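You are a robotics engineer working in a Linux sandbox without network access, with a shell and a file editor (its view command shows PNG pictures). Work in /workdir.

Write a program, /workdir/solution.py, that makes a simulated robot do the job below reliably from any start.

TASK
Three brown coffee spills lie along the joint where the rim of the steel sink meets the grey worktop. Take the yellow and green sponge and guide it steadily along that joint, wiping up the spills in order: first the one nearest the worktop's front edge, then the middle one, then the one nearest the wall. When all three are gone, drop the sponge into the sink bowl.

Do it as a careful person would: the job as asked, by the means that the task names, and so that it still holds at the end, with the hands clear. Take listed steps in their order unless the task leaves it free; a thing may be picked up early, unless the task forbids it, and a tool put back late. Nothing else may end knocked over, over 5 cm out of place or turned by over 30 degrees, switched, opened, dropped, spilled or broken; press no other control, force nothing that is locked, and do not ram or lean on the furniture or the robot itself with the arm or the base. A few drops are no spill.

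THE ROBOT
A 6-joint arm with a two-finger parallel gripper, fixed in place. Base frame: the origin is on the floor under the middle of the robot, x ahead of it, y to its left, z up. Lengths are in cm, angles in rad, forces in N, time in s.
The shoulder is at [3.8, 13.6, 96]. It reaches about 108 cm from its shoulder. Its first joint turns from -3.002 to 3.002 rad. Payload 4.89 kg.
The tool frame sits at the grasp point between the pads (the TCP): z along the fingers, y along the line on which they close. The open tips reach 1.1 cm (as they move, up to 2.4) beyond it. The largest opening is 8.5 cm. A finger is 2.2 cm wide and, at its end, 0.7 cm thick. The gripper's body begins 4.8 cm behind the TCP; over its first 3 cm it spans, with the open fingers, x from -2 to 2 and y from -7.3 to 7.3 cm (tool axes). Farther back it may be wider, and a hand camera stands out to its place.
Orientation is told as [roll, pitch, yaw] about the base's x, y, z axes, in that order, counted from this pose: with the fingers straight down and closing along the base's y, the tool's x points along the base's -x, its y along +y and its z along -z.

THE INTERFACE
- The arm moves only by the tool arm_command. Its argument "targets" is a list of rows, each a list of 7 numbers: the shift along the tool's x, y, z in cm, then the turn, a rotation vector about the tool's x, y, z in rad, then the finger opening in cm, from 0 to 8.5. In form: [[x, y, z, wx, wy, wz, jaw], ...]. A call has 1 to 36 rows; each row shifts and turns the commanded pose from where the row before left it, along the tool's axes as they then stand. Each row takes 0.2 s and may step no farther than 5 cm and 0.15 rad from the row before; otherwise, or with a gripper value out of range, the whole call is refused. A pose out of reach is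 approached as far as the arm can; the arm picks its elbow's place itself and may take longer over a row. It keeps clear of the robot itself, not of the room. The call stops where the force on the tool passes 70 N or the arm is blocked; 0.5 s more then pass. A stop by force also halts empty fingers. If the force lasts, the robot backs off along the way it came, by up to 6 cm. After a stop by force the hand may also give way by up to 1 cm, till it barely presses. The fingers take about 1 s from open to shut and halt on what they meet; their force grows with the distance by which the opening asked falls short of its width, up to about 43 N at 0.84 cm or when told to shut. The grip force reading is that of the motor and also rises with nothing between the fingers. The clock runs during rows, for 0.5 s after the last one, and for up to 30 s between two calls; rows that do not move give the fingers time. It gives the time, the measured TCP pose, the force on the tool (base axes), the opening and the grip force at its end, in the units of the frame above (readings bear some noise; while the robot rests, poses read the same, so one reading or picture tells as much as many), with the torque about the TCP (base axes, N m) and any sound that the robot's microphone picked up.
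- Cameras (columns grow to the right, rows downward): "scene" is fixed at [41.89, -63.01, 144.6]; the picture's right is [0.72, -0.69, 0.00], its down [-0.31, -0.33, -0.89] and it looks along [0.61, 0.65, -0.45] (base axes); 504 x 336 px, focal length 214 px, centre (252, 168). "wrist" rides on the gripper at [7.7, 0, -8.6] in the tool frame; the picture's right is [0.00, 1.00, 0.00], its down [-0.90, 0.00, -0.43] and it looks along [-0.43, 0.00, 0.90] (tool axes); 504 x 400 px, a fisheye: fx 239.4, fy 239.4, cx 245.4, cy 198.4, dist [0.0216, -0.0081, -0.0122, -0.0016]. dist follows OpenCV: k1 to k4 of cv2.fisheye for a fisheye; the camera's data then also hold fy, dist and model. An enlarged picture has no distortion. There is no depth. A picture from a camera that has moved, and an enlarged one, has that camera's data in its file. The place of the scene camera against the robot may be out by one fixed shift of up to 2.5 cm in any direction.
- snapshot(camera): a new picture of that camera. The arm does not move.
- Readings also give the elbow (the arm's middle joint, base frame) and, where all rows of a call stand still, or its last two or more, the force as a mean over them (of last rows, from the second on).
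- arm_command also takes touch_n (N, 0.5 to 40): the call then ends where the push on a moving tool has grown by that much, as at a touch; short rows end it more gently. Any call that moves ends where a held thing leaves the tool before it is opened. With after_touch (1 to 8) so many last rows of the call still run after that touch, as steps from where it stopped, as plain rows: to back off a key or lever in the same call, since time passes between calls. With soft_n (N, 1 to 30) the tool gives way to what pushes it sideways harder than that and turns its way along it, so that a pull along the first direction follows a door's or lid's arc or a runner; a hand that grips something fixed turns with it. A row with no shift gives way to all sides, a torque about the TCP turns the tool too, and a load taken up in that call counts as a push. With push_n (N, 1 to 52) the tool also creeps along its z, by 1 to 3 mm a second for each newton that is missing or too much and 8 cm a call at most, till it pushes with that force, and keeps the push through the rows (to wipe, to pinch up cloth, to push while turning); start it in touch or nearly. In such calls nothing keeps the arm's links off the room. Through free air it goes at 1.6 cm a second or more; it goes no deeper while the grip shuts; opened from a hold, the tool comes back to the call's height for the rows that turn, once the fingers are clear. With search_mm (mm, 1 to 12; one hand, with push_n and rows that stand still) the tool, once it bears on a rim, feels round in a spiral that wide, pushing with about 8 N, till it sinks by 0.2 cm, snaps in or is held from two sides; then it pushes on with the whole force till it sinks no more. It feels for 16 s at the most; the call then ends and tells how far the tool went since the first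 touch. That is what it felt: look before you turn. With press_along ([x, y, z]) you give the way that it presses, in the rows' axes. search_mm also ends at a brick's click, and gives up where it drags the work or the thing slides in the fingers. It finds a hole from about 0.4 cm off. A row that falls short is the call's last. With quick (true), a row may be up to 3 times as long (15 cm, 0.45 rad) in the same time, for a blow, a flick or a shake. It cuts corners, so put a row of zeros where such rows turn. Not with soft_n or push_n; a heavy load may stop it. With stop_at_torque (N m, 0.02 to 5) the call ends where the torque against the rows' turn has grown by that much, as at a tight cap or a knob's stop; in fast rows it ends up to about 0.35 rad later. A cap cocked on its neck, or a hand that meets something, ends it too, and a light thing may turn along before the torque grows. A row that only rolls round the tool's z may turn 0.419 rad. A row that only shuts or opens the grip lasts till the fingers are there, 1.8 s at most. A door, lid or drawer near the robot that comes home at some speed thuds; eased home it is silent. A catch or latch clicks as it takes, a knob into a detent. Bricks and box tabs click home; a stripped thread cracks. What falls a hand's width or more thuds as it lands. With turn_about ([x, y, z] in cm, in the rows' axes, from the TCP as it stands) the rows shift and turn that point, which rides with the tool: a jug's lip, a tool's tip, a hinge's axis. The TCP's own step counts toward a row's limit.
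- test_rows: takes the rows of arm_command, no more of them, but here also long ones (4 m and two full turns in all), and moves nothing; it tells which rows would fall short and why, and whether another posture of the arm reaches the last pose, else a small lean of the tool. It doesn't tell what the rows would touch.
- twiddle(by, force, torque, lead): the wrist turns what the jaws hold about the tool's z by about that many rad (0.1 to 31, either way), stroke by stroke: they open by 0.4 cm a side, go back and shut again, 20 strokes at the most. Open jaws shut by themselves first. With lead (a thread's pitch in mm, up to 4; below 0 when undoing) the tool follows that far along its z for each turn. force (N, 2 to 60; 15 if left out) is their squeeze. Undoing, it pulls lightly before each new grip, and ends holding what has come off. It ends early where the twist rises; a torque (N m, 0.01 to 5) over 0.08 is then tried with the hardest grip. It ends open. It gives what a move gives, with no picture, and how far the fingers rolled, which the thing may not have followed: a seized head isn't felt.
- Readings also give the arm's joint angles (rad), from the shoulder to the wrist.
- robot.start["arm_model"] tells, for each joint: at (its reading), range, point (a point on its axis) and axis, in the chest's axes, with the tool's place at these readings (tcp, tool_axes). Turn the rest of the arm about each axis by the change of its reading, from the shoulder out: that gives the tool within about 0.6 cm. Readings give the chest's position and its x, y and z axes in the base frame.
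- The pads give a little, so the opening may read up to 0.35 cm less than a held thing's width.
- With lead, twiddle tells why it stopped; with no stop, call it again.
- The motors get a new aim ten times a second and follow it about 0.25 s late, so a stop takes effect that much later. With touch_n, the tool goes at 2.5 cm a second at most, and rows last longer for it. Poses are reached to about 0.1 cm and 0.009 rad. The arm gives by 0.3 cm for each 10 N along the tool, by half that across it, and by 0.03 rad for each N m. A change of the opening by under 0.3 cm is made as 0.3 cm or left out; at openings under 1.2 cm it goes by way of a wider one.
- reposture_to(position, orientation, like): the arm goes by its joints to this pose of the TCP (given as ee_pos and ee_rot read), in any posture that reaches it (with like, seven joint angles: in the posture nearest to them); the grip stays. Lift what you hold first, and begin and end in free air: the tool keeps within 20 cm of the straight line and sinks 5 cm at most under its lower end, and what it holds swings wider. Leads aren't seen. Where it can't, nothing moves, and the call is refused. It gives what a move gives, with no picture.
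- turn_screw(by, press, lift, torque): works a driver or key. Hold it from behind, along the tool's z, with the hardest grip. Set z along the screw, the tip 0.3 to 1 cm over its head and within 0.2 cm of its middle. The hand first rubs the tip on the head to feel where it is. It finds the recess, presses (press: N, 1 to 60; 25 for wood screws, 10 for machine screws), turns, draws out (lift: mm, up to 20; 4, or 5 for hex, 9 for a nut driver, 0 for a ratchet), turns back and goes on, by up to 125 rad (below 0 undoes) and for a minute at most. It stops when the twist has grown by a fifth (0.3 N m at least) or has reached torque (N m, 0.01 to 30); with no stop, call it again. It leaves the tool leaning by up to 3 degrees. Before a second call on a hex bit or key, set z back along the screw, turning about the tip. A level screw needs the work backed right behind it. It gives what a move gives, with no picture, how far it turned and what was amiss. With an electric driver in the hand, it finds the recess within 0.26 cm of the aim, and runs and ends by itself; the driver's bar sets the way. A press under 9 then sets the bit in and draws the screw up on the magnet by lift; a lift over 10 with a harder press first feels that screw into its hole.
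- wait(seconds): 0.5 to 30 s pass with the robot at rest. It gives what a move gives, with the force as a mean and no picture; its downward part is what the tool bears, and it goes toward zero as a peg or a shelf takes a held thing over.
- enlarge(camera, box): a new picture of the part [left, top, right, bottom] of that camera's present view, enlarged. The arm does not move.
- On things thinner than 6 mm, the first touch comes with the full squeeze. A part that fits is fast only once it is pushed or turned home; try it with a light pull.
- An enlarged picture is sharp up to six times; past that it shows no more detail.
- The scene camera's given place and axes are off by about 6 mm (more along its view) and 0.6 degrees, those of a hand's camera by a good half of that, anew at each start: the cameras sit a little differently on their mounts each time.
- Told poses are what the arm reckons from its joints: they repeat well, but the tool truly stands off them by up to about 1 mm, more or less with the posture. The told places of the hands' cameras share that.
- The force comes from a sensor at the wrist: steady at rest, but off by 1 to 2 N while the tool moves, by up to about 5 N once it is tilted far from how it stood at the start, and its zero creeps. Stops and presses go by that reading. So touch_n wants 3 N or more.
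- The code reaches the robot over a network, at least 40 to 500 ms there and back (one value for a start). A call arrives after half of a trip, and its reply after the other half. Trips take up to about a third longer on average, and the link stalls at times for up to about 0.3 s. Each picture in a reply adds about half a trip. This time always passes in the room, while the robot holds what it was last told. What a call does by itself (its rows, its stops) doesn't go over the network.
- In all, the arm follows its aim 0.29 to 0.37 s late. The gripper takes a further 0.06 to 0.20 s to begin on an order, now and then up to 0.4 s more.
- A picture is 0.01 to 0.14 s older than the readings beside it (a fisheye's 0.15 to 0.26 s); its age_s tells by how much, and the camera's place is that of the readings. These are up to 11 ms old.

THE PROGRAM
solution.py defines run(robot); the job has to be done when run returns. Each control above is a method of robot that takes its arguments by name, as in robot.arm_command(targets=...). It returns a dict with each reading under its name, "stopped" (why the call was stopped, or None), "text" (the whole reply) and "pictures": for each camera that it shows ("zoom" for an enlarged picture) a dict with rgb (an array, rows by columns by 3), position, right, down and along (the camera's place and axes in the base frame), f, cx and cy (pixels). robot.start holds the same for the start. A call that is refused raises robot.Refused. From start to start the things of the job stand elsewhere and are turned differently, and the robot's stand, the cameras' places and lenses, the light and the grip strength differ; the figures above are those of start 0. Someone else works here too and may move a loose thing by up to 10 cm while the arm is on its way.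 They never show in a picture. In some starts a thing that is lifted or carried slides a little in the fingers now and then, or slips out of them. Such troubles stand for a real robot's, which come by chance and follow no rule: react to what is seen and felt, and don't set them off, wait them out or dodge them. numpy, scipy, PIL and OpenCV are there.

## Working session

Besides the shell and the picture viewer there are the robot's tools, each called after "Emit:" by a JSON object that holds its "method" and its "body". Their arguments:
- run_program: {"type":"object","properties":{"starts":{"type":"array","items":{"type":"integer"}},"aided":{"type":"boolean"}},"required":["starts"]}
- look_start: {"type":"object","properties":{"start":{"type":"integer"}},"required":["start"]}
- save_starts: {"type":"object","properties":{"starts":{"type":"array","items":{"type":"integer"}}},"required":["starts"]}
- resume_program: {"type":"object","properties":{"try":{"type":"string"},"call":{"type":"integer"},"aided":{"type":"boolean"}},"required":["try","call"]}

Start 0 reads:
t: 0.0
ee_pos: [34.24, 18.04, 120.04]
ee_rot: [-0.002, 0.0, 0.0]
ft_force: [0.0, 0.0, 0.0]
ft_torque: [0.0, 0.0, 0.0]
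finger_gap: 8.52
gripper_force: 0.0
joint angles: [0.159, -0.419, 0.0, 1.747, 1.328, 1.573, 0.161]
elbow: [-11.2, -2.01, 134.79]
chest position: [0.03, 0.01, 95.99]
chest axes: [[1.0, 0.0, 0.0], [0.0, 1.0, 0.0], [0.0, 0.0, 1.0]]
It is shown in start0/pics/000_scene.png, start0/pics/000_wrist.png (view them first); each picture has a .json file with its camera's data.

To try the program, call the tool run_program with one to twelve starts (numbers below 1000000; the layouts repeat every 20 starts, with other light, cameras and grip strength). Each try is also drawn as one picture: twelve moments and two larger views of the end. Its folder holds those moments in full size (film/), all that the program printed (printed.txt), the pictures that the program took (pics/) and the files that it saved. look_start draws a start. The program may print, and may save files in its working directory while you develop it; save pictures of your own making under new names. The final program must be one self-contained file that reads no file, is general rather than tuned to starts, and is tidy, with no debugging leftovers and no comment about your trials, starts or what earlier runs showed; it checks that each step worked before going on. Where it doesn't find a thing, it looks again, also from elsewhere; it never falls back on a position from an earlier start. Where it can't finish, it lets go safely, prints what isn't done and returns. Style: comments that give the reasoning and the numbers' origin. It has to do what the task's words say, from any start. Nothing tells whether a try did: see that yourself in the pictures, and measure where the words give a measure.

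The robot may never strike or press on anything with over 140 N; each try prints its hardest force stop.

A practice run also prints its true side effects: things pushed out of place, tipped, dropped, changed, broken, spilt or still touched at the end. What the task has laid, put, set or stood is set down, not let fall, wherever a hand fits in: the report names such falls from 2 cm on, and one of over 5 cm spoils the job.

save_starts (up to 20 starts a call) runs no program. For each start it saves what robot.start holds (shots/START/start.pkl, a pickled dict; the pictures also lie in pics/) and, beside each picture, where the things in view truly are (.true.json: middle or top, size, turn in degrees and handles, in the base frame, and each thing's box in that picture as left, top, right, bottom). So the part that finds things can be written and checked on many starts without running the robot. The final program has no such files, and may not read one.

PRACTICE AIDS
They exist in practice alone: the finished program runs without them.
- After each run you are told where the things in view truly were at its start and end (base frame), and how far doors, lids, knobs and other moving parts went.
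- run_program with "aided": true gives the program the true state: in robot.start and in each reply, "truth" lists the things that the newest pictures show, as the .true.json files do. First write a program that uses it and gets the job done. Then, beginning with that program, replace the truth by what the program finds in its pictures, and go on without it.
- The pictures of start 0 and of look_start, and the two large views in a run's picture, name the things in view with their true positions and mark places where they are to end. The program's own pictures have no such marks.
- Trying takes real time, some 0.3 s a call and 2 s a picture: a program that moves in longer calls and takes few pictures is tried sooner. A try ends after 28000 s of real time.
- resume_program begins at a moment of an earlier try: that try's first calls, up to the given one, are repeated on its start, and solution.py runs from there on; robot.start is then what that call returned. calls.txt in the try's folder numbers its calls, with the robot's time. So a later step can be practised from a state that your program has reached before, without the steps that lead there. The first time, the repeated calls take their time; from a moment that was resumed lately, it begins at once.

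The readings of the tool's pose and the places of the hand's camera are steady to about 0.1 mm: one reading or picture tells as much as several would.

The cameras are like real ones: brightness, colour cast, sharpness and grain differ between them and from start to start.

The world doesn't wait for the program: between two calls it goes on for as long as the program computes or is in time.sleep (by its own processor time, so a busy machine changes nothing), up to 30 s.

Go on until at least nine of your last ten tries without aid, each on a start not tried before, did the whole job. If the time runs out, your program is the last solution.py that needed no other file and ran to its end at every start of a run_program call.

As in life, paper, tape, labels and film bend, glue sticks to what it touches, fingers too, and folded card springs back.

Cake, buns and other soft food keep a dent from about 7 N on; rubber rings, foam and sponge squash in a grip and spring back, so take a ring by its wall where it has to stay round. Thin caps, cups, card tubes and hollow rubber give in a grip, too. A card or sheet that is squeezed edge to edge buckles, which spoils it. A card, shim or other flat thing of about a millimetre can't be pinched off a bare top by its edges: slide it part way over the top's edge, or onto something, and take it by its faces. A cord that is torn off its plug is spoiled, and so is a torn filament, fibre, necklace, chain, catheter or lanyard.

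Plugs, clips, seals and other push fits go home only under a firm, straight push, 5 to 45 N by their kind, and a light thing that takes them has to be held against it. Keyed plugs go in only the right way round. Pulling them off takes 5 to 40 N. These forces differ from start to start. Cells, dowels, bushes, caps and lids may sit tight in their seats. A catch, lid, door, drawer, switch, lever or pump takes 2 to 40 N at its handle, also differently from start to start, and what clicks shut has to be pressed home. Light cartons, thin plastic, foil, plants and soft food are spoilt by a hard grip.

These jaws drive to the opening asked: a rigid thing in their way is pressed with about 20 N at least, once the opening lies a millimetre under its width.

```bash
cd /workdir; ls -laR . | head -50; cat start0/pics/*.json
```

```text
.:
total 16
drwxr-xr-x  4 agent agent 4096 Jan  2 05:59 .
drwxr-xr-x 22 root  root  4096 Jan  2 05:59 ..
drwxr-xr-x  2 agent agent 4096 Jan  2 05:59 pics
drwxr-xr-x  3 agent agent 4096 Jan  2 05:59 start0

./pics:
total 8
drwxr-xr-x 2 agent agent 4096 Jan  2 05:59 .
drwxr-xr-x 4 agent agent 4096 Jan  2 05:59 ..

./start0:
total 12
drwxr-xr-x 3 agent agent 4096 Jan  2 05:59 .
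drwxr-xr-x 4 agent agent 4096 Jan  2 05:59 ..
drwxr-xr-x 2 agent agent 4096 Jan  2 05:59 pics

./start0/pics:
total 560
drwxr-xr-x 2 agent agent   4096 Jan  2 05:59 .
drwxr-xr-x 3 agent agent   4096 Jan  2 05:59 ..
-rw-r--r-- 1 agent agent    196 Jan  1  1970 000_scene.json
-rw-r--r-- 1 agent agent 235084 Jan  1  1970 000_scene.png
-rw-r--r-- 1 agent agent    271 Jan  1  1970 000_wrist.json
-rw-r--r-- 1 agent agent 315789 Jan  1  1970 000_wrist.png
{"position": [41.89, -63.01, 144.6], "right": [0.7245, -0.6893, 0.0], "down": [-0.3126, -0.3285, -0.8913], "along": [0.6143, 0.6457, -0.4535], "f": 213.5, "cx": 252.0, "cy": 168.0, "age_s": 0.082}{"position": [26.75, 18.12, 128.7], "right": [0.0024, 1.0, -0.0006], "down": [0.9025, -0.002, 0.4306], "along": [0.4306, -0.0016, -0.9025], "f": 239.4, "cx": 245.4, "cy": 198.4, "fy": 239.4, "dist": [0.0216, -0.0081, -0.0122, -0.0016], "model": "fisheye", "age_s": 0.184}
```

View /workdir/start0/pics/000_scene.png

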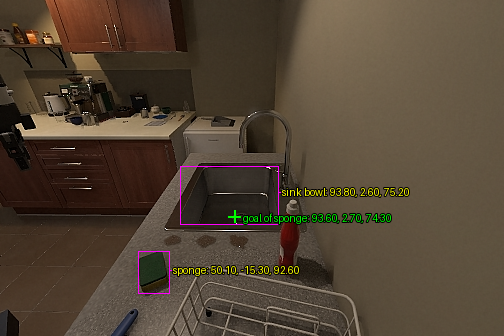

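View /workdir/start0/pics/000_wrist.png

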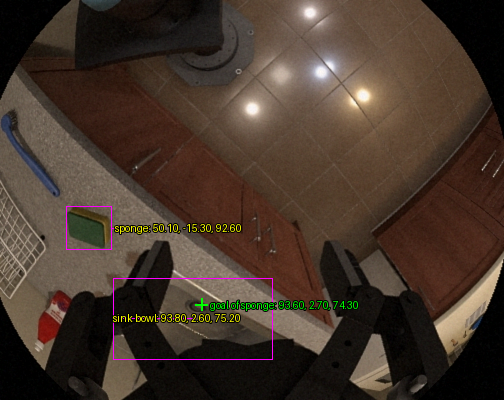

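Emit:
{"method": "save_starts", "body": {"starts": [0,1,2,3,4,5,6,7,8,9,10,11,12,13,14,15,16,17,18,19]}}

```text
shots/0: start.pkl, pics/000_scene.true.json, pics/000_wrist.true.json
shots/1: start.pkl, pics/000_scene.true.json, pics/000_wrist.true.json
shots/2: start.pkl, pics/000_scene.true.json, pics/000_wrist.true.json
shots/3: start.pkl, pics/000_scene.true.json, pics/000_wrist.true.json
shots/4: start.pkl, pics/000_scene.true.json, pics/000_wrist.true.json
shots/5: start.pkl, pics/000_scene.true.json, pics/000_wrist.true.json
shots/6: start.pkl, pics/000_scene.true.json, pics/000_wrist.true.json
shots/7: start.pkl, pics/000_scene.true.json, pics/000_wrist.true.json
shots/8: start.pkl, pics/000_scene.true.json, pics/000_wrist.true.json
shots/9: start.pkl, pics/000_scene.true.json, pics/000_wrist.true.json
shots/10: start.pkl, pics/000_scene.true.json, pics/000_wrist.true.json
shots/11: start.pkl, pics/000_scene.true.json, pics/000_wrist.true.json
shots/12: start.pkl, pics/000_scene.true.json, pics/000_wrist.true.json
shots/13: start.pkl, pics/000_scene.true.json, pics/000_wrist.true.json
shots/14: start.pkl, pics/000_scene.true.json, pics/000_wrist.true.json
shots/15: start.pkl, pics/000_scene.true.json, pics/000_wrist.true.json
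shots/16: start.pkl, pics/000_scene.true.json, pics/000_wrist.true.json
shots/17: start.pkl, pics/000_scene.true.json, pics/000_wrist.true.json
shots/18: start.pkl, pics/000_scene.true.json, pics/000_wrist.true.json
shots/19: start.pkl, pics/000_scene.true.json, pics/000_wrist.true.json
```

```bash
cd /workdir; ls -R shots | head -30; cat shots/0/pics/*.true.json; nproc; python -V
```

```text
shots:
0
1
10
11
12
13
14
15
16
17
18
19
2
3
4
5
6
7
8
9

shots/0:
pics
start.pkl

shots/0/pics:
000_scene.json
000_scene.png
000_scene.true.json
{"time_s": 0.0, "things": [{"name": "sponge", "centre": [50.1, -15.3, 92.6], "corners": [[54.3, -11.9, 91.3], [48.5, -10.2, 92.7], [46.0, -18.8, 93.9], [51.8, -20.5, 91.3]], "top_z": 94.2, "box": [138, 251, 169, 293]}, {"name": "sink bowl", "centre": [93.8, 2.6, 75.2], "size": [46.8, 38.1, 31.6], "yaw": -135.0, "tilt": 0, "foot_top_z": [59.4, 91.0], "box": [180, 166, 278, 224]}]}{"time_s": 0.0, "things": [{"name": "sponge", "centre": [50.1, -15.3, 92.6], "corners": [[54.3, -11.9, 91.3], [48.5, -10.2, 92.7], [46.0, -18.8, 93.9], [51.8, -20.5, 91.3]], "top_z": 94.2, "box": [66, 206, 111, 249]}, {"name": "sink bowl", "centre": [93.8, 2.6, 75.2], "size": [46.8, 38.1, 31.6], "yaw": -135.0, "tilt": 0, "foot_top_z": [59.4, 91.0], "box": [113, 278, 272, 359]}]}2
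Python 3.13.15
```

```bash
cd /workdir; cat > show.py <<'E'
import pickle,json,numpy as np
from PIL import Image
for s in range(20):
    d=pickle.load(open(f'shots/{s}/start.pkl','rb'))
    if s==0:
        for k,v in d.items():
            if k!='pictures': print(k,v)
        print({k:v for k,v in d['pictures']['wrist'].items() if k!='rgb'})
    t=json.load(open(f'shots/{s}/pics/000_scene.true.json'))
    print(s,d['ee_pos'],d['ee_rot'],d['pictures']['scene']['position'],d['pictures']['scene']['along'],d['pictures']['scene']['f'])
    for th in t['things']: print('    ',{k:v for k,v in th.items() if k!='box'})
for cam in ('scene','wrist'):
  for g in range(2):
    ims=[Image.open(f'shots/{s}/pics/000_{cam}.png') for s in range(g*10,g*10+10)]
    w,h=ims[0].size
    M=Image.new('RGB',(w*4,h*3))
    for i,im in enumerate(ims): M.paste(im,((i%4)*w,(i//4)*h))
    M.save(f'pics/m_{cam}{g}.png')
E
python show.py
```

```text
stopped None
text t: 0.0
ee_pos: [34.24, 18.04, 120.04]
ee_rot: [-0.002, 0.0, 0.0]
ft_force: [0.0, 0.0, 0.0]
ft_torque: [0.0, 0.0, 0.0]
finger_gap: 8.52
gripper_force: 0.0
joint angles: [0.159, -0.419, 0.0, 1.747, 1.328, 1.573, 0.161]
elbow: [-11.2, -2.01, 134.79]
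chest position: [0.03, 0.01, 95.99]
chest axes: [[1.0, 0.0, 0.0], [0.0, 1.0, 0.0], [0.0, 0.0, 1.0]]
t 0.0
ee_pos [34.24, 18.04, 120.04]
ee_rot [-0.002, 0.0, 0.0]
ft_force [0.0, 0.0, 0.0]
ft_torque [0.0, 0.0, 0.0]
finger_gap 8.52
gripper_force 0.0
joint angles [0.159, -0.419, 0.0, 1.747, 1.328, 1.573, 0.161]
elbow [-11.2, -2.01, 134.79]
chest position [0.03, 0.01, 95.99]
chest axes [[1.0, 0.0, 0.0], [0.0, 1.0, 0.0], [0.0, 0.0, 1.0]]
arm_model {'at': [0.159, -0.4194, 0.0, 1.74742, 1.32837, 1.57272, 0.15987], 'range': [[-2.96706, 2.96706], [-1.65806, 1.95477], [0.0, 0.0], [0.03491, 2.86234], [-1.15192, 4.76475], [-2.96706, 2.96706], [-3.05433, 3.05433]], 'point': [[6.0, 0.0, 0.0], [3.82, 13.63, 0.0], [3.82, 13.63, 0.0], [-11.2, -2.05, 38.82], [26.37, 3.98, 48.24], [24.36, 16.52, 48.24], [34.24, 18.08, 38.24]], 'axis': [[0.0, 0.0, 1.0], [-0.1583, 0.9874, 0.0], [0.0, 0.0, 0.0], [-0.1583, 0.9874, 0.0], [0.1583, -0.9874, 0.0], [-0.9874, -0.1583, -0.0003], [0.0006, -0.0018, -1.0]], 'slides': [False, False, False, False, False, False, False], 'tcp': [34.25, 18.05, 24.04], 'tool_axes': [[-1.0, 0.0008, -0.0006], [0.0008, 1.0, -0.0018], [0.0006, -0.0018, -1.0]]}
{'position': array([ 26.75,  18.12, 128.7 ]), 'right': array([ 2.4e-03,  1.0e+00, -6.0e-04]), 'down': array([ 0.9025, -0.002 ,  0.4306]), 'along': array([ 0.4306, -0.0016, -0.9025]), 'f': 239.4, 'cx': 245.4, 'cy': 198.4, 'fy': 239.4, 'dist': array([ 0.0216, -0.0081, -0.0122, -0.0016]), 'model': 'fisheye', 'age_s': 0.184}
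0 [34.24, 18.04, 120.04] [-0.002, 0.0, 0.0] [ 41.89 -63.01 144.6 ] [ 0.6143  0.6457 -0.4535] 213.5
     {'name': 'sponge', 'centre': [50.1, -15.3, 92.6], 'corners': [[54.3, -11.9, 91.3], [48.5, -10.2, 92.7], [46.0, -18.8, 93.9], [51.8, -20.5, 91.3]], 'top_z': 94.2}
     {'name': 'sink bowl', 'centre': [93.8, 2.6, 75.2], 'size': [46.8, 38.1, 31.6], 'yaw': -135.0, 'tilt': 0, 'foot_top_z': [59.4, 91.0]}
1 [58.24, -17.27, 114.25] [0.0, 0.002, 0.002] [ 41.32 -47.93 160.13] [ 0.427   0.6689 -0.6085] 218.3
     {'name': 'sponge', 'centre': [52.0, -12.8, 92.6], 'corners': [[57.4, -13.6, 91.3], [50.7, -7.6, 91.3], [46.7, -12.1, 91.3], [53.4, -18.1, 92.7]], 'top_z': 94.2}
     {'name': 'sink bowl', 'centre': [93.8, 2.6, 75.2], 'size': [46.8, 38.1, 31.6], 'yaw': -135.0, 'tilt': 0, 'foot_top_z': [59.4, 91.0]}
     {'name': 'washing-up liquid', 'centre': [79.3, -39.2, 102.2], 'size': [7.8, 5.0, 22.5], 'yaw': -147.0, 'tilt': 0, 'foot_top_z': [91.0, 113.5]}
     {'name': 'dish brush', 'centre': [32.6, -29.3, 93.0], 'size': [25.0, 5.0, 3.9], 'yaw': -147.0, 'tilt': 0, 'foot_top_z': [91.0, 94.9], 'handles': [[38.0, -25.7, 92.3]]}
     {'name': 'dish rack', 'centre': [48.2, -56.2, 97.3], 'size': [42.0, 32.0, 12.5], 'yaw': -147.0, 'tilt': 0, 'foot_top_z': [91.0, 103.5]}
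2 [54.6, 4.74, 113.44] [0.0, 0.0, 0.0] [ 24.03 -63.05 144.73] [ 0.6577  0.6312 -0.411 ] 239.1
     {'name': 'sponge', 'centre': [54.3, -25.7, 92.6], 'corners': [[59.2, -23.4, 91.3], [50.3, -22.1, 92.7], [49.5, -28.0, 91.3], [58.3, -29.3, 91.3]], 'top_z': 94.2}
     {'name': 'sink bowl', 'centre': [97.3, -8.0, 75.2], 'size': [46.8, 38.1, 31.6], 'yaw': -135.0, 'tilt': 0, 'foot_top_z': [59.4, 91.0]}
3 [49.31, -5.23, 122.92] [0.002, -0.002, 0.001] [ 24.63 -49.93 144.39] [ 0.8529  0.0247 -0.5215] 168.9
     {'name': 'sponge', 'centre': [57.4, -20.6, 92.6], 'corners': [[59.3, -15.5, 92.7], [52.0, -20.6, 93.9], [55.4, -25.6, 92.7], [62.7, -20.5, 91.3]], 'top_z': 94.2}
     {'name': 'sink bowl', 'centre': [100.8, -4.4, 75.2], 'size': [46.8, 38.1, 31.6], 'yaw': -135.0, 'tilt': 0, 'foot_top_z': [59.4, 91.0]}
4 [46.12, 23.21, 113.47] [0.0, 0.0, 0.002] [ 24.29 -48.71 144.4 ] [ 0.7441  0.4196 -0.5198] 209.2
     {'name': 'sponge', 'centre': [57.1, -21.4, 92.6], 'corners': [[58.7, -16.3, 91.3], [51.7, -21.8, 91.3], [55.4, -26.5, 92.7], [62.4, -21.0, 93.9]], 'top_z': 94.2}
     {'name': 'sink bowl', 'centre': [100.8, -4.5, 75.2], 'size': [46.8, 38.1, 31.6], 'yaw': -135.0, 'tilt': 0, 'foot_top_z': [59.4, 91.0]}
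5 [49.16, -26.9, 116.39] [0.0, 0.0, 0.002] [ 23.14 -63.95 159.33] [ 0.3699  0.3413 -0.8641] 227.2
     {'name': 'sponge', 'centre': [52.5, -20.8, 92.6], 'corners': [[52.7, -15.5, 93.9], [47.6, -18.6, 92.7], [52.3, -26.2, 91.3], [57.4, -23.1, 92.7]], 'top_z': 94.2}
     {'name': 'sink bowl', 'centre': [93.8, -4.4, 75.2], 'size': [46.8, 38.1, 31.6], 'yaw': -135.0, 'tilt': 0, 'foot_top_z': [59.4, 91.0]}
     {'name': 'dish brush', 'centre': [32.6, -36.4, 93.0], 'size': [25.0, 5.0, 3.9], 'yaw': -147.0, 'tilt': 0, 'foot_top_z': [91.0, 94.9], 'handles': [[38.0, -32.8, 92.3]]}
     {'name': 'washing-up liquid', 'centre': [79.3, -46.3, 102.2], 'size': [7.8, 5.0, 22.5], 'yaw': -147.0, 'tilt': 0, 'foot_top_z': [91.0, 113.5]}
     {'name': 'dish rack', 'centre': [48.2, -63.3, 97.3], 'size': [42.0, 32.0, 12.5], 'yaw': -147.0, 'tilt': 0, 'foot_top_z': [91.0, 103.5]}
6 [43.32, -36.08, 114.17] [0.0, 0.0, 0.002] [ 22.84  47.69 160.13] [ 0.2717 -0.7485 -0.6049] 213.5
     {'name': 'sponge', 'centre': [51.8, -20.8, 92.6], 'corners': [[56.0, -17.4, 91.3], [50.3, -15.6, 91.3], [47.6, -24.1, 92.7], [53.3, -25.9, 91.3]], 'top_z': 94.2}
     {'name': 'sink bowl', 'centre': [93.8, -4.4, 75.2], 'size': [46.8, 38.1, 31.6], 'yaw': -135.0, 'tilt': 0, 'foot_top_z': [59.4, 91.0]}
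     {'name': 'dish brush', 'centre': [32.6, -36.4, 93.0], 'size': [25.0, 5.0, 3.9], 'yaw': -147.0, 'tilt': 0, 'foot_top_z': [91.0, 94.9], 'handles': [[38.0, -32.8, 92.3]]}
     {'name': 'dish rack', 'centre': [48.2, -63.3, 97.3], 'size': [42.0, 32.0, 12.5], 'yaw': -147.0, 'tilt': 0, 'foot_top_z': [91.0, 103.5]}
     {'name': 'washing-up liquid', 'centre': [79.3, -46.3, 102.2], 'size': [7.8, 5.0, 22.5], 'yaw': -147.0, 'tilt': 0, 'foot_top_z': [91.0, 113.5]}
7 [26.96, -37.2, 115.25] [0.0, 0.002, -0.002] [ 41.68  47.95 144.44] [ 0.5469 -0.666  -0.5072] 201.3
     {'name': 'sponge', 'centre': [44.6, -20.1, 92.6], 'corners': [[47.3, -15.5, 91.3], [41.4, -15.9, 91.3], [41.9, -24.8, 92.7], [47.9, -24.4, 91.3]], 'top_z': 94.2}
     {'name': 'sink bowl', 'centre': [86.7, -4.4, 75.2], 'size': [46.8, 38.1, 31.6], 'yaw': -135.0, 'tilt': 0, 'foot_top_z': [59.4, 91.0]}
     {'name': 'dish brush', 'centre': [25.6, -36.4, 93.0], 'size': [25.0, 5.0, 3.9], 'yaw': -147.0, 'tilt': 0, 'foot_top_z': [91.0, 94.9], 'handles': [[31.0, -32.8, 92.3]]}
     {'name': 'dish rack', 'centre': [41.1, -63.3, 97.3], 'size': [42.0, 32.0, 12.5], 'yaw': -147.0, 'tilt': 0, 'foot_top_z': [91.0, 103.5]}
8 [59.9, -17.93, 112.19] [0.0, 0.0, 0.0] [ 23.76  48.59 143.89] [ 0.57   -0.457  -0.6829] 260.4
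     {'name': 'sponge', 'centre': [55.2, -19.7, 92.6], 'corners': [[60.6, -19.4, 91.3], [52.9, -14.8, 91.3], [49.9, -20.0, 92.7], [57.5, -24.6, 93.9]], 'top_z': 94.2}
     {'name': 'sink bowl', 'centre': [97.3, -0.9, 75.2], 'size': [46.8, 38.1, 31.6], 'yaw': -135.0, 'tilt': 0, 'foot_top_z': [59.4, 91.0]}
     {'name': 'washing-up liquid', 'centre': [82.8, -42.7, 102.2], 'size': [7.8, 5.0, 22.5], 'yaw': -147.0, 'tilt': 0, 'foot_top_z': [91.0, 113.5]}
     {'name': 'dish brush', 'centre': [36.2, -32.9, 93.0], 'size': [25.0, 5.0, 3.9], 'yaw': -147.0, 'tilt': 0, 'foot_top_z': [91.0, 94.9], 'handles': [[41.6, -29.3, 92.3]]}
9 [56.22, -9.88, 115.67] [0.0, 0.0, 0.002] [ 24.15 -50.35 159.81] [ 0.6952 -0.1131 -0.7099] 202.5
     {'name': 'sponge', 'centre': [49.2, -19.6, 92.6], 'corners': [[51.1, -14.5, 91.3], [43.8, -19.7, 91.3], [47.2, -24.6, 92.7], [54.5, -19.4, 93.9]], 'top_z': 94.2}
     {'name': 'sink bowl', 'centre': [90.2, -0.9, 75.2], 'size': [46.8, 38.1, 31.6], 'yaw': -135.0, 'tilt': 0, 'foot_top_z': [59.4, 91.0]}
     {'name': 'washing-up liquid', 'centre': [75.8, -42.7, 102.2], 'size': [7.8, 5.0, 22.5], 'yaw': -147.0, 'tilt': 0, 'foot_top_z': [91.0, 113.5]}
     {'name': 'dish brush', 'centre': [29.1, -32.9, 93.0], 'size': [25.0, 5.0, 3.9], 'yaw': -147.0, 'tilt': 0, 'foot_top_z': [91.0, 94.9], 'handles': [[34.5, -29.3, 92.3]]}
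10 [23.01, -47.21, 122.11] [0.0, 0.0, 0.002] [ 39.63  47.29 144.57] [-0.1202 -0.8785 -0.4623] 168.9
     {'name': 'sponge', 'centre': [46.5, -25.6, 92.6], 'corners': [[51.9, -26.4, 91.3], [45.2, -20.3, 93.9], [41.2, -24.8, 91.3], [47.8, -30.8, 91.3]], 'top_z': 94.2}
     {'name': 'sink bowl', 'centre': [90.2, -8.0, 75.2], 'size': [46.8, 38.1, 31.6], 'yaw': -135.0, 'tilt': 0, 'foot_top_z': [59.4, 91.0]}
     {'name': 'dish brush', 'centre': [29.1, -39.9, 93.0], 'size': [25.0, 5.0, 3.9], 'yaw': -147.0, 'tilt': 0, 'foot_top_z': [91.0, 94.9], 'handles': [[34.5, -36.3, 92.3]]}
     {'name': 'dish rack', 'centre': [44.7, -66.8, 97.3], 'size': [42.0, 32.0, 12.5], 'yaw': -147.0, 'tilt': 0, 'foot_top_z': [91.0, 103.5]}
11 [51.51, -22.06, 116.52] [0.002, 0.002, 0.002] [  6.17  63.03 159.93] [ 0.3773 -0.6378 -0.6715] 222.1
     {'name': 'sponge', 'centre': [45.2, -22.3, 92.6], 'corners': [[46.2, -17.0, 93.9], [40.7, -19.3, 92.7], [44.2, -27.6, 91.3], [49.7, -25.2, 92.7]], 'top_z': 94.2}
     {'name': 'sink bowl', 'centre': [86.7, -4.5, 75.2], 'size': [46.8, 38.1, 31.6], 'yaw': -135.0, 'tilt': 0, 'foot_top_z': [59.4, 91.0]}
     {'name': 'washing-up liquid', 'centre': [72.2, -46.3, 102.2], 'size': [7.8, 5.0, 22.5], 'yaw': -147.0, 'tilt': 0, 'foot_top_z': [91.0, 113.5]}
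     {'name': 'dish brush', 'centre': [25.5, -36.4, 93.0], 'size': [25.0, 5.0, 3.9], 'yaw': -147.0, 'tilt': 0, 'foot_top_z': [91.0, 94.9], 'handles': [[31.0, -32.8, 92.3]]}
12 [54.34, 13.57, 116.73] [0.0, 0.0, 0.0] [ 22.87 -62.29 144.8 ] [ 0.2801  0.8787 -0.3866] 209.7
     {'name': 'sponge', 'centre': [50.8, -28.4, 92.6], 'corners': [[53.4, -23.7, 92.7], [45.4, -27.7, 93.9], [48.1, -33.1, 91.3], [56.1, -29.1, 91.3]], 'top_z': 94.2}
     {'name': 'sink bowl', 'centre': [93.8, -11.5, 75.2], 'size': [46.8, 38.1, 31.6], 'yaw': -135.0, 'tilt': 0, 'foot_top_z': [59.4, 91.0]}
13 [56.16, -8.93, 112.39] [0.0, 0.0, 0.0] [ 22.54  47.27 144.68] [ 0.1759 -0.8868 -0.4273] 252.8
     {'name': 'sponge', 'centre': [56.2, -18.7, 92.6], 'corners': [[57.6, -13.5, 92.7], [50.9, -19.4, 93.9], [54.8, -23.9, 91.3], [61.6, -18.0, 91.3]], 'top_z': 94.2}
     {'name': 'sink bowl', 'centre': [97.3, -0.9, 75.2], 'size': [46.8, 38.1, 31.6], 'yaw': -135.0, 'tilt': 0, 'foot_top_z': [59.4, 91.0]}
     {'name': 'dish brush', 'centre': [36.2, -32.9, 93.0], 'size': [25.0, 5.0, 3.9], 'yaw': -147.0, 'tilt': 0, 'foot_top_z': [91.0, 94.9], 'handles': [[41.6, -29.3, 92.3]]}
     {'name': 'washing-up liquid', 'centre': [82.8, -42.7, 102.2], 'size': [7.8, 5.0, 22.5], 'yaw': -147.0, 'tilt': 0, 'foot_top_z': [91.0, 113.5]}
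14 [41.85, -17.94, 112.89] [0.0, 0.001, 0.0] [  6.05  48.1  159.8 ] [ 0.3428 -0.6139 -0.7111] 244.8
     {'name': 'sponge', 'centre': [51.3, -23.4, 92.6], 'corners': [[53.7, -18.6, 91.3], [45.9, -23.0, 93.9], [48.9, -28.2, 91.3], [56.7, -23.7, 91.3]], 'top_z': 94.2}
     {'name': 'sink bowl', 'centre': [93.8, -4.4, 75.2], 'size': [46.8, 38.1, 31.6], 'yaw': -135.0, 'tilt': 0, 'foot_top_z': [59.4, 91.0]}
     {'name': 'dish brush', 'centre': [32.6, -36.4, 93.0], 'size': [25.0, 5.0, 3.9], 'yaw': -147.0, 'tilt': 0, 'foot_top_z': [91.0, 94.9], 'handles': [[38.0, -32.8, 92.3]]}
15 [39.05, 19.8, 119.1] [0.0, -0.002, 0.0] [ 41.78 -62.88 144.63] [ 0.574   0.6876 -0.4447] 241.9
     {'name': 'sponge', 'centre': [55.4, -16.2, 92.6], 'corners': [[60.6, -15.0, 91.3], [56.3, -10.9, 91.3], [50.1, -17.4, 92.7], [54.4, -21.5, 91.3]], 'top_z': 94.2}
     {'name': 'sink bowl', 'centre': [97.3, -0.9, 75.2], 'size': [46.8, 38.1, 31.6], 'yaw': -135.0, 'tilt': 0, 'foot_top_z': [59.4, 91.0]}
16 [51.82, 18.07, 116.51] [0.0, -0.002, 0.0] [ 41.19 -48.05 143.92] [ 0.3872  0.6308 -0.6724] 213.9
     {'name': 'sponge', 'centre': [51.3, -23.1, 92.6], 'corners': [[56.3, -21.1, 93.9], [51.3, -17.7, 91.3], [46.3, -25.2, 91.3], [51.2, -28.5, 92.7]], 'top_z': 94.2}
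     {'name': 'sink bowl', 'centre': [93.8, -4.5, 75.2], 'size': [46.8, 38.1, 31.6], 'yaw': -135.0, 'tilt': 0, 'foot_top_z': [59.4, 91.0]}
17 [60.24, -0.7, 114.02] [0.0, 0.0, 0.0] [ 23.97 -63.15 160.51] [ 0.6381  0.5997 -0.4829] 198.1
     {'name': 'sponge', 'centre': [50.3, -22.7, 92.6], 'corners': [[51.7, -17.5, 92.7], [44.9, -23.4, 93.9], [48.9, -27.9, 91.3], [55.6, -22.0, 91.3]], 'top_z': 94.2}
     {'name': 'sink bowl', 'centre': [93.8, -4.5, 75.2], 'size': [46.8, 38.1, 31.6], 'yaw': -135.0, 'tilt': 0, 'foot_top_z': [59.4, 91.0]}
18 [37.09, -30.62, 112.85] [0.0, 0.0, 0.0] [ 22.8  -62.68 144.13] [ 0.2598  0.7523 -0.6054] 230.2
     {'name': 'sponge', 'centre': [48.0, -25.7, 92.6], 'corners': [[51.8, -22.0, 91.3], [46.0, -20.7, 91.3], [44.1, -29.5, 93.9], [49.9, -30.7, 91.3]], 'top_z': 94.2}
     {'name': 'sink bowl', 'centre': [90.2, -8.0, 75.2], 'size': [46.8, 38.1, 31.6], 'yaw': -135.0, 'tilt': 0, 'foot_top_z': [59.4, 91.0]}
     {'name': 'dish brush', 'centre': [29.1, -39.9, 93.0], 'size': [25.0, 5.0, 3.9], 'yaw': -147.0, 'tilt': 0, 'foot_top_z': [91.0, 94.9], 'handles': [[34.5, -36.3, 92.3]]}
     {'name': 'dish rack', 'centre': [44.7, -66.8, 97.3], 'size': [42.0, 32.0, 12.5], 'yaw': -147.0, 'tilt': 0, 'foot_top_z': [91.0, 103.5]}
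19 [46.66, -31.05, 120.86] [0.0, 0.0, 0.0] [ 22.78 -63.91 159.22] [ 0.2524  0.3524 -0.9012] 205.4
     {'name': 'sponge', 'centre': [50.2, -22.3, 92.6], 'corners': [[55.4, -20.7, 92.7], [50.7, -17.0, 91.3], [45.1, -23.9, 91.3], [49.7, -27.7, 91.3]], 'top_z': 94.2}
     {'name': 'sink bowl', 'centre': [93.8, -4.4, 75.2], 'size': [46.8, 38.1, 31.6], 'yaw': -135.0, 'tilt': 0, 'foot_top_z': [59.4, 91.0]}
     {'name': 'dish brush', 'centre': [32.6, -36.4, 93.0], 'size': [25.0, 5.0, 3.9], 'yaw': -147.0, 'tilt': 0, 'foot_top_z': [91.0, 94.9], 'handles': [[38.0, -32.8, 92.3]]}
     {'name': 'dish rack', 'centre': [48.2, -63.3, 97.3], 'size': [42.0, 32.0, 12.5], 'yaw': -147.0, 'tilt': 0, 'foot_top_z': [91.0, 103.5]}
     {'name': 'washing-up liquid', 'centre': [79.3, -46.3, 102.2], 'size': [7.8, 5.0, 22.5], 'yaw': -147.0, 'tilt': 0, 'foot_top_z': [91.0, 113.5]}
```

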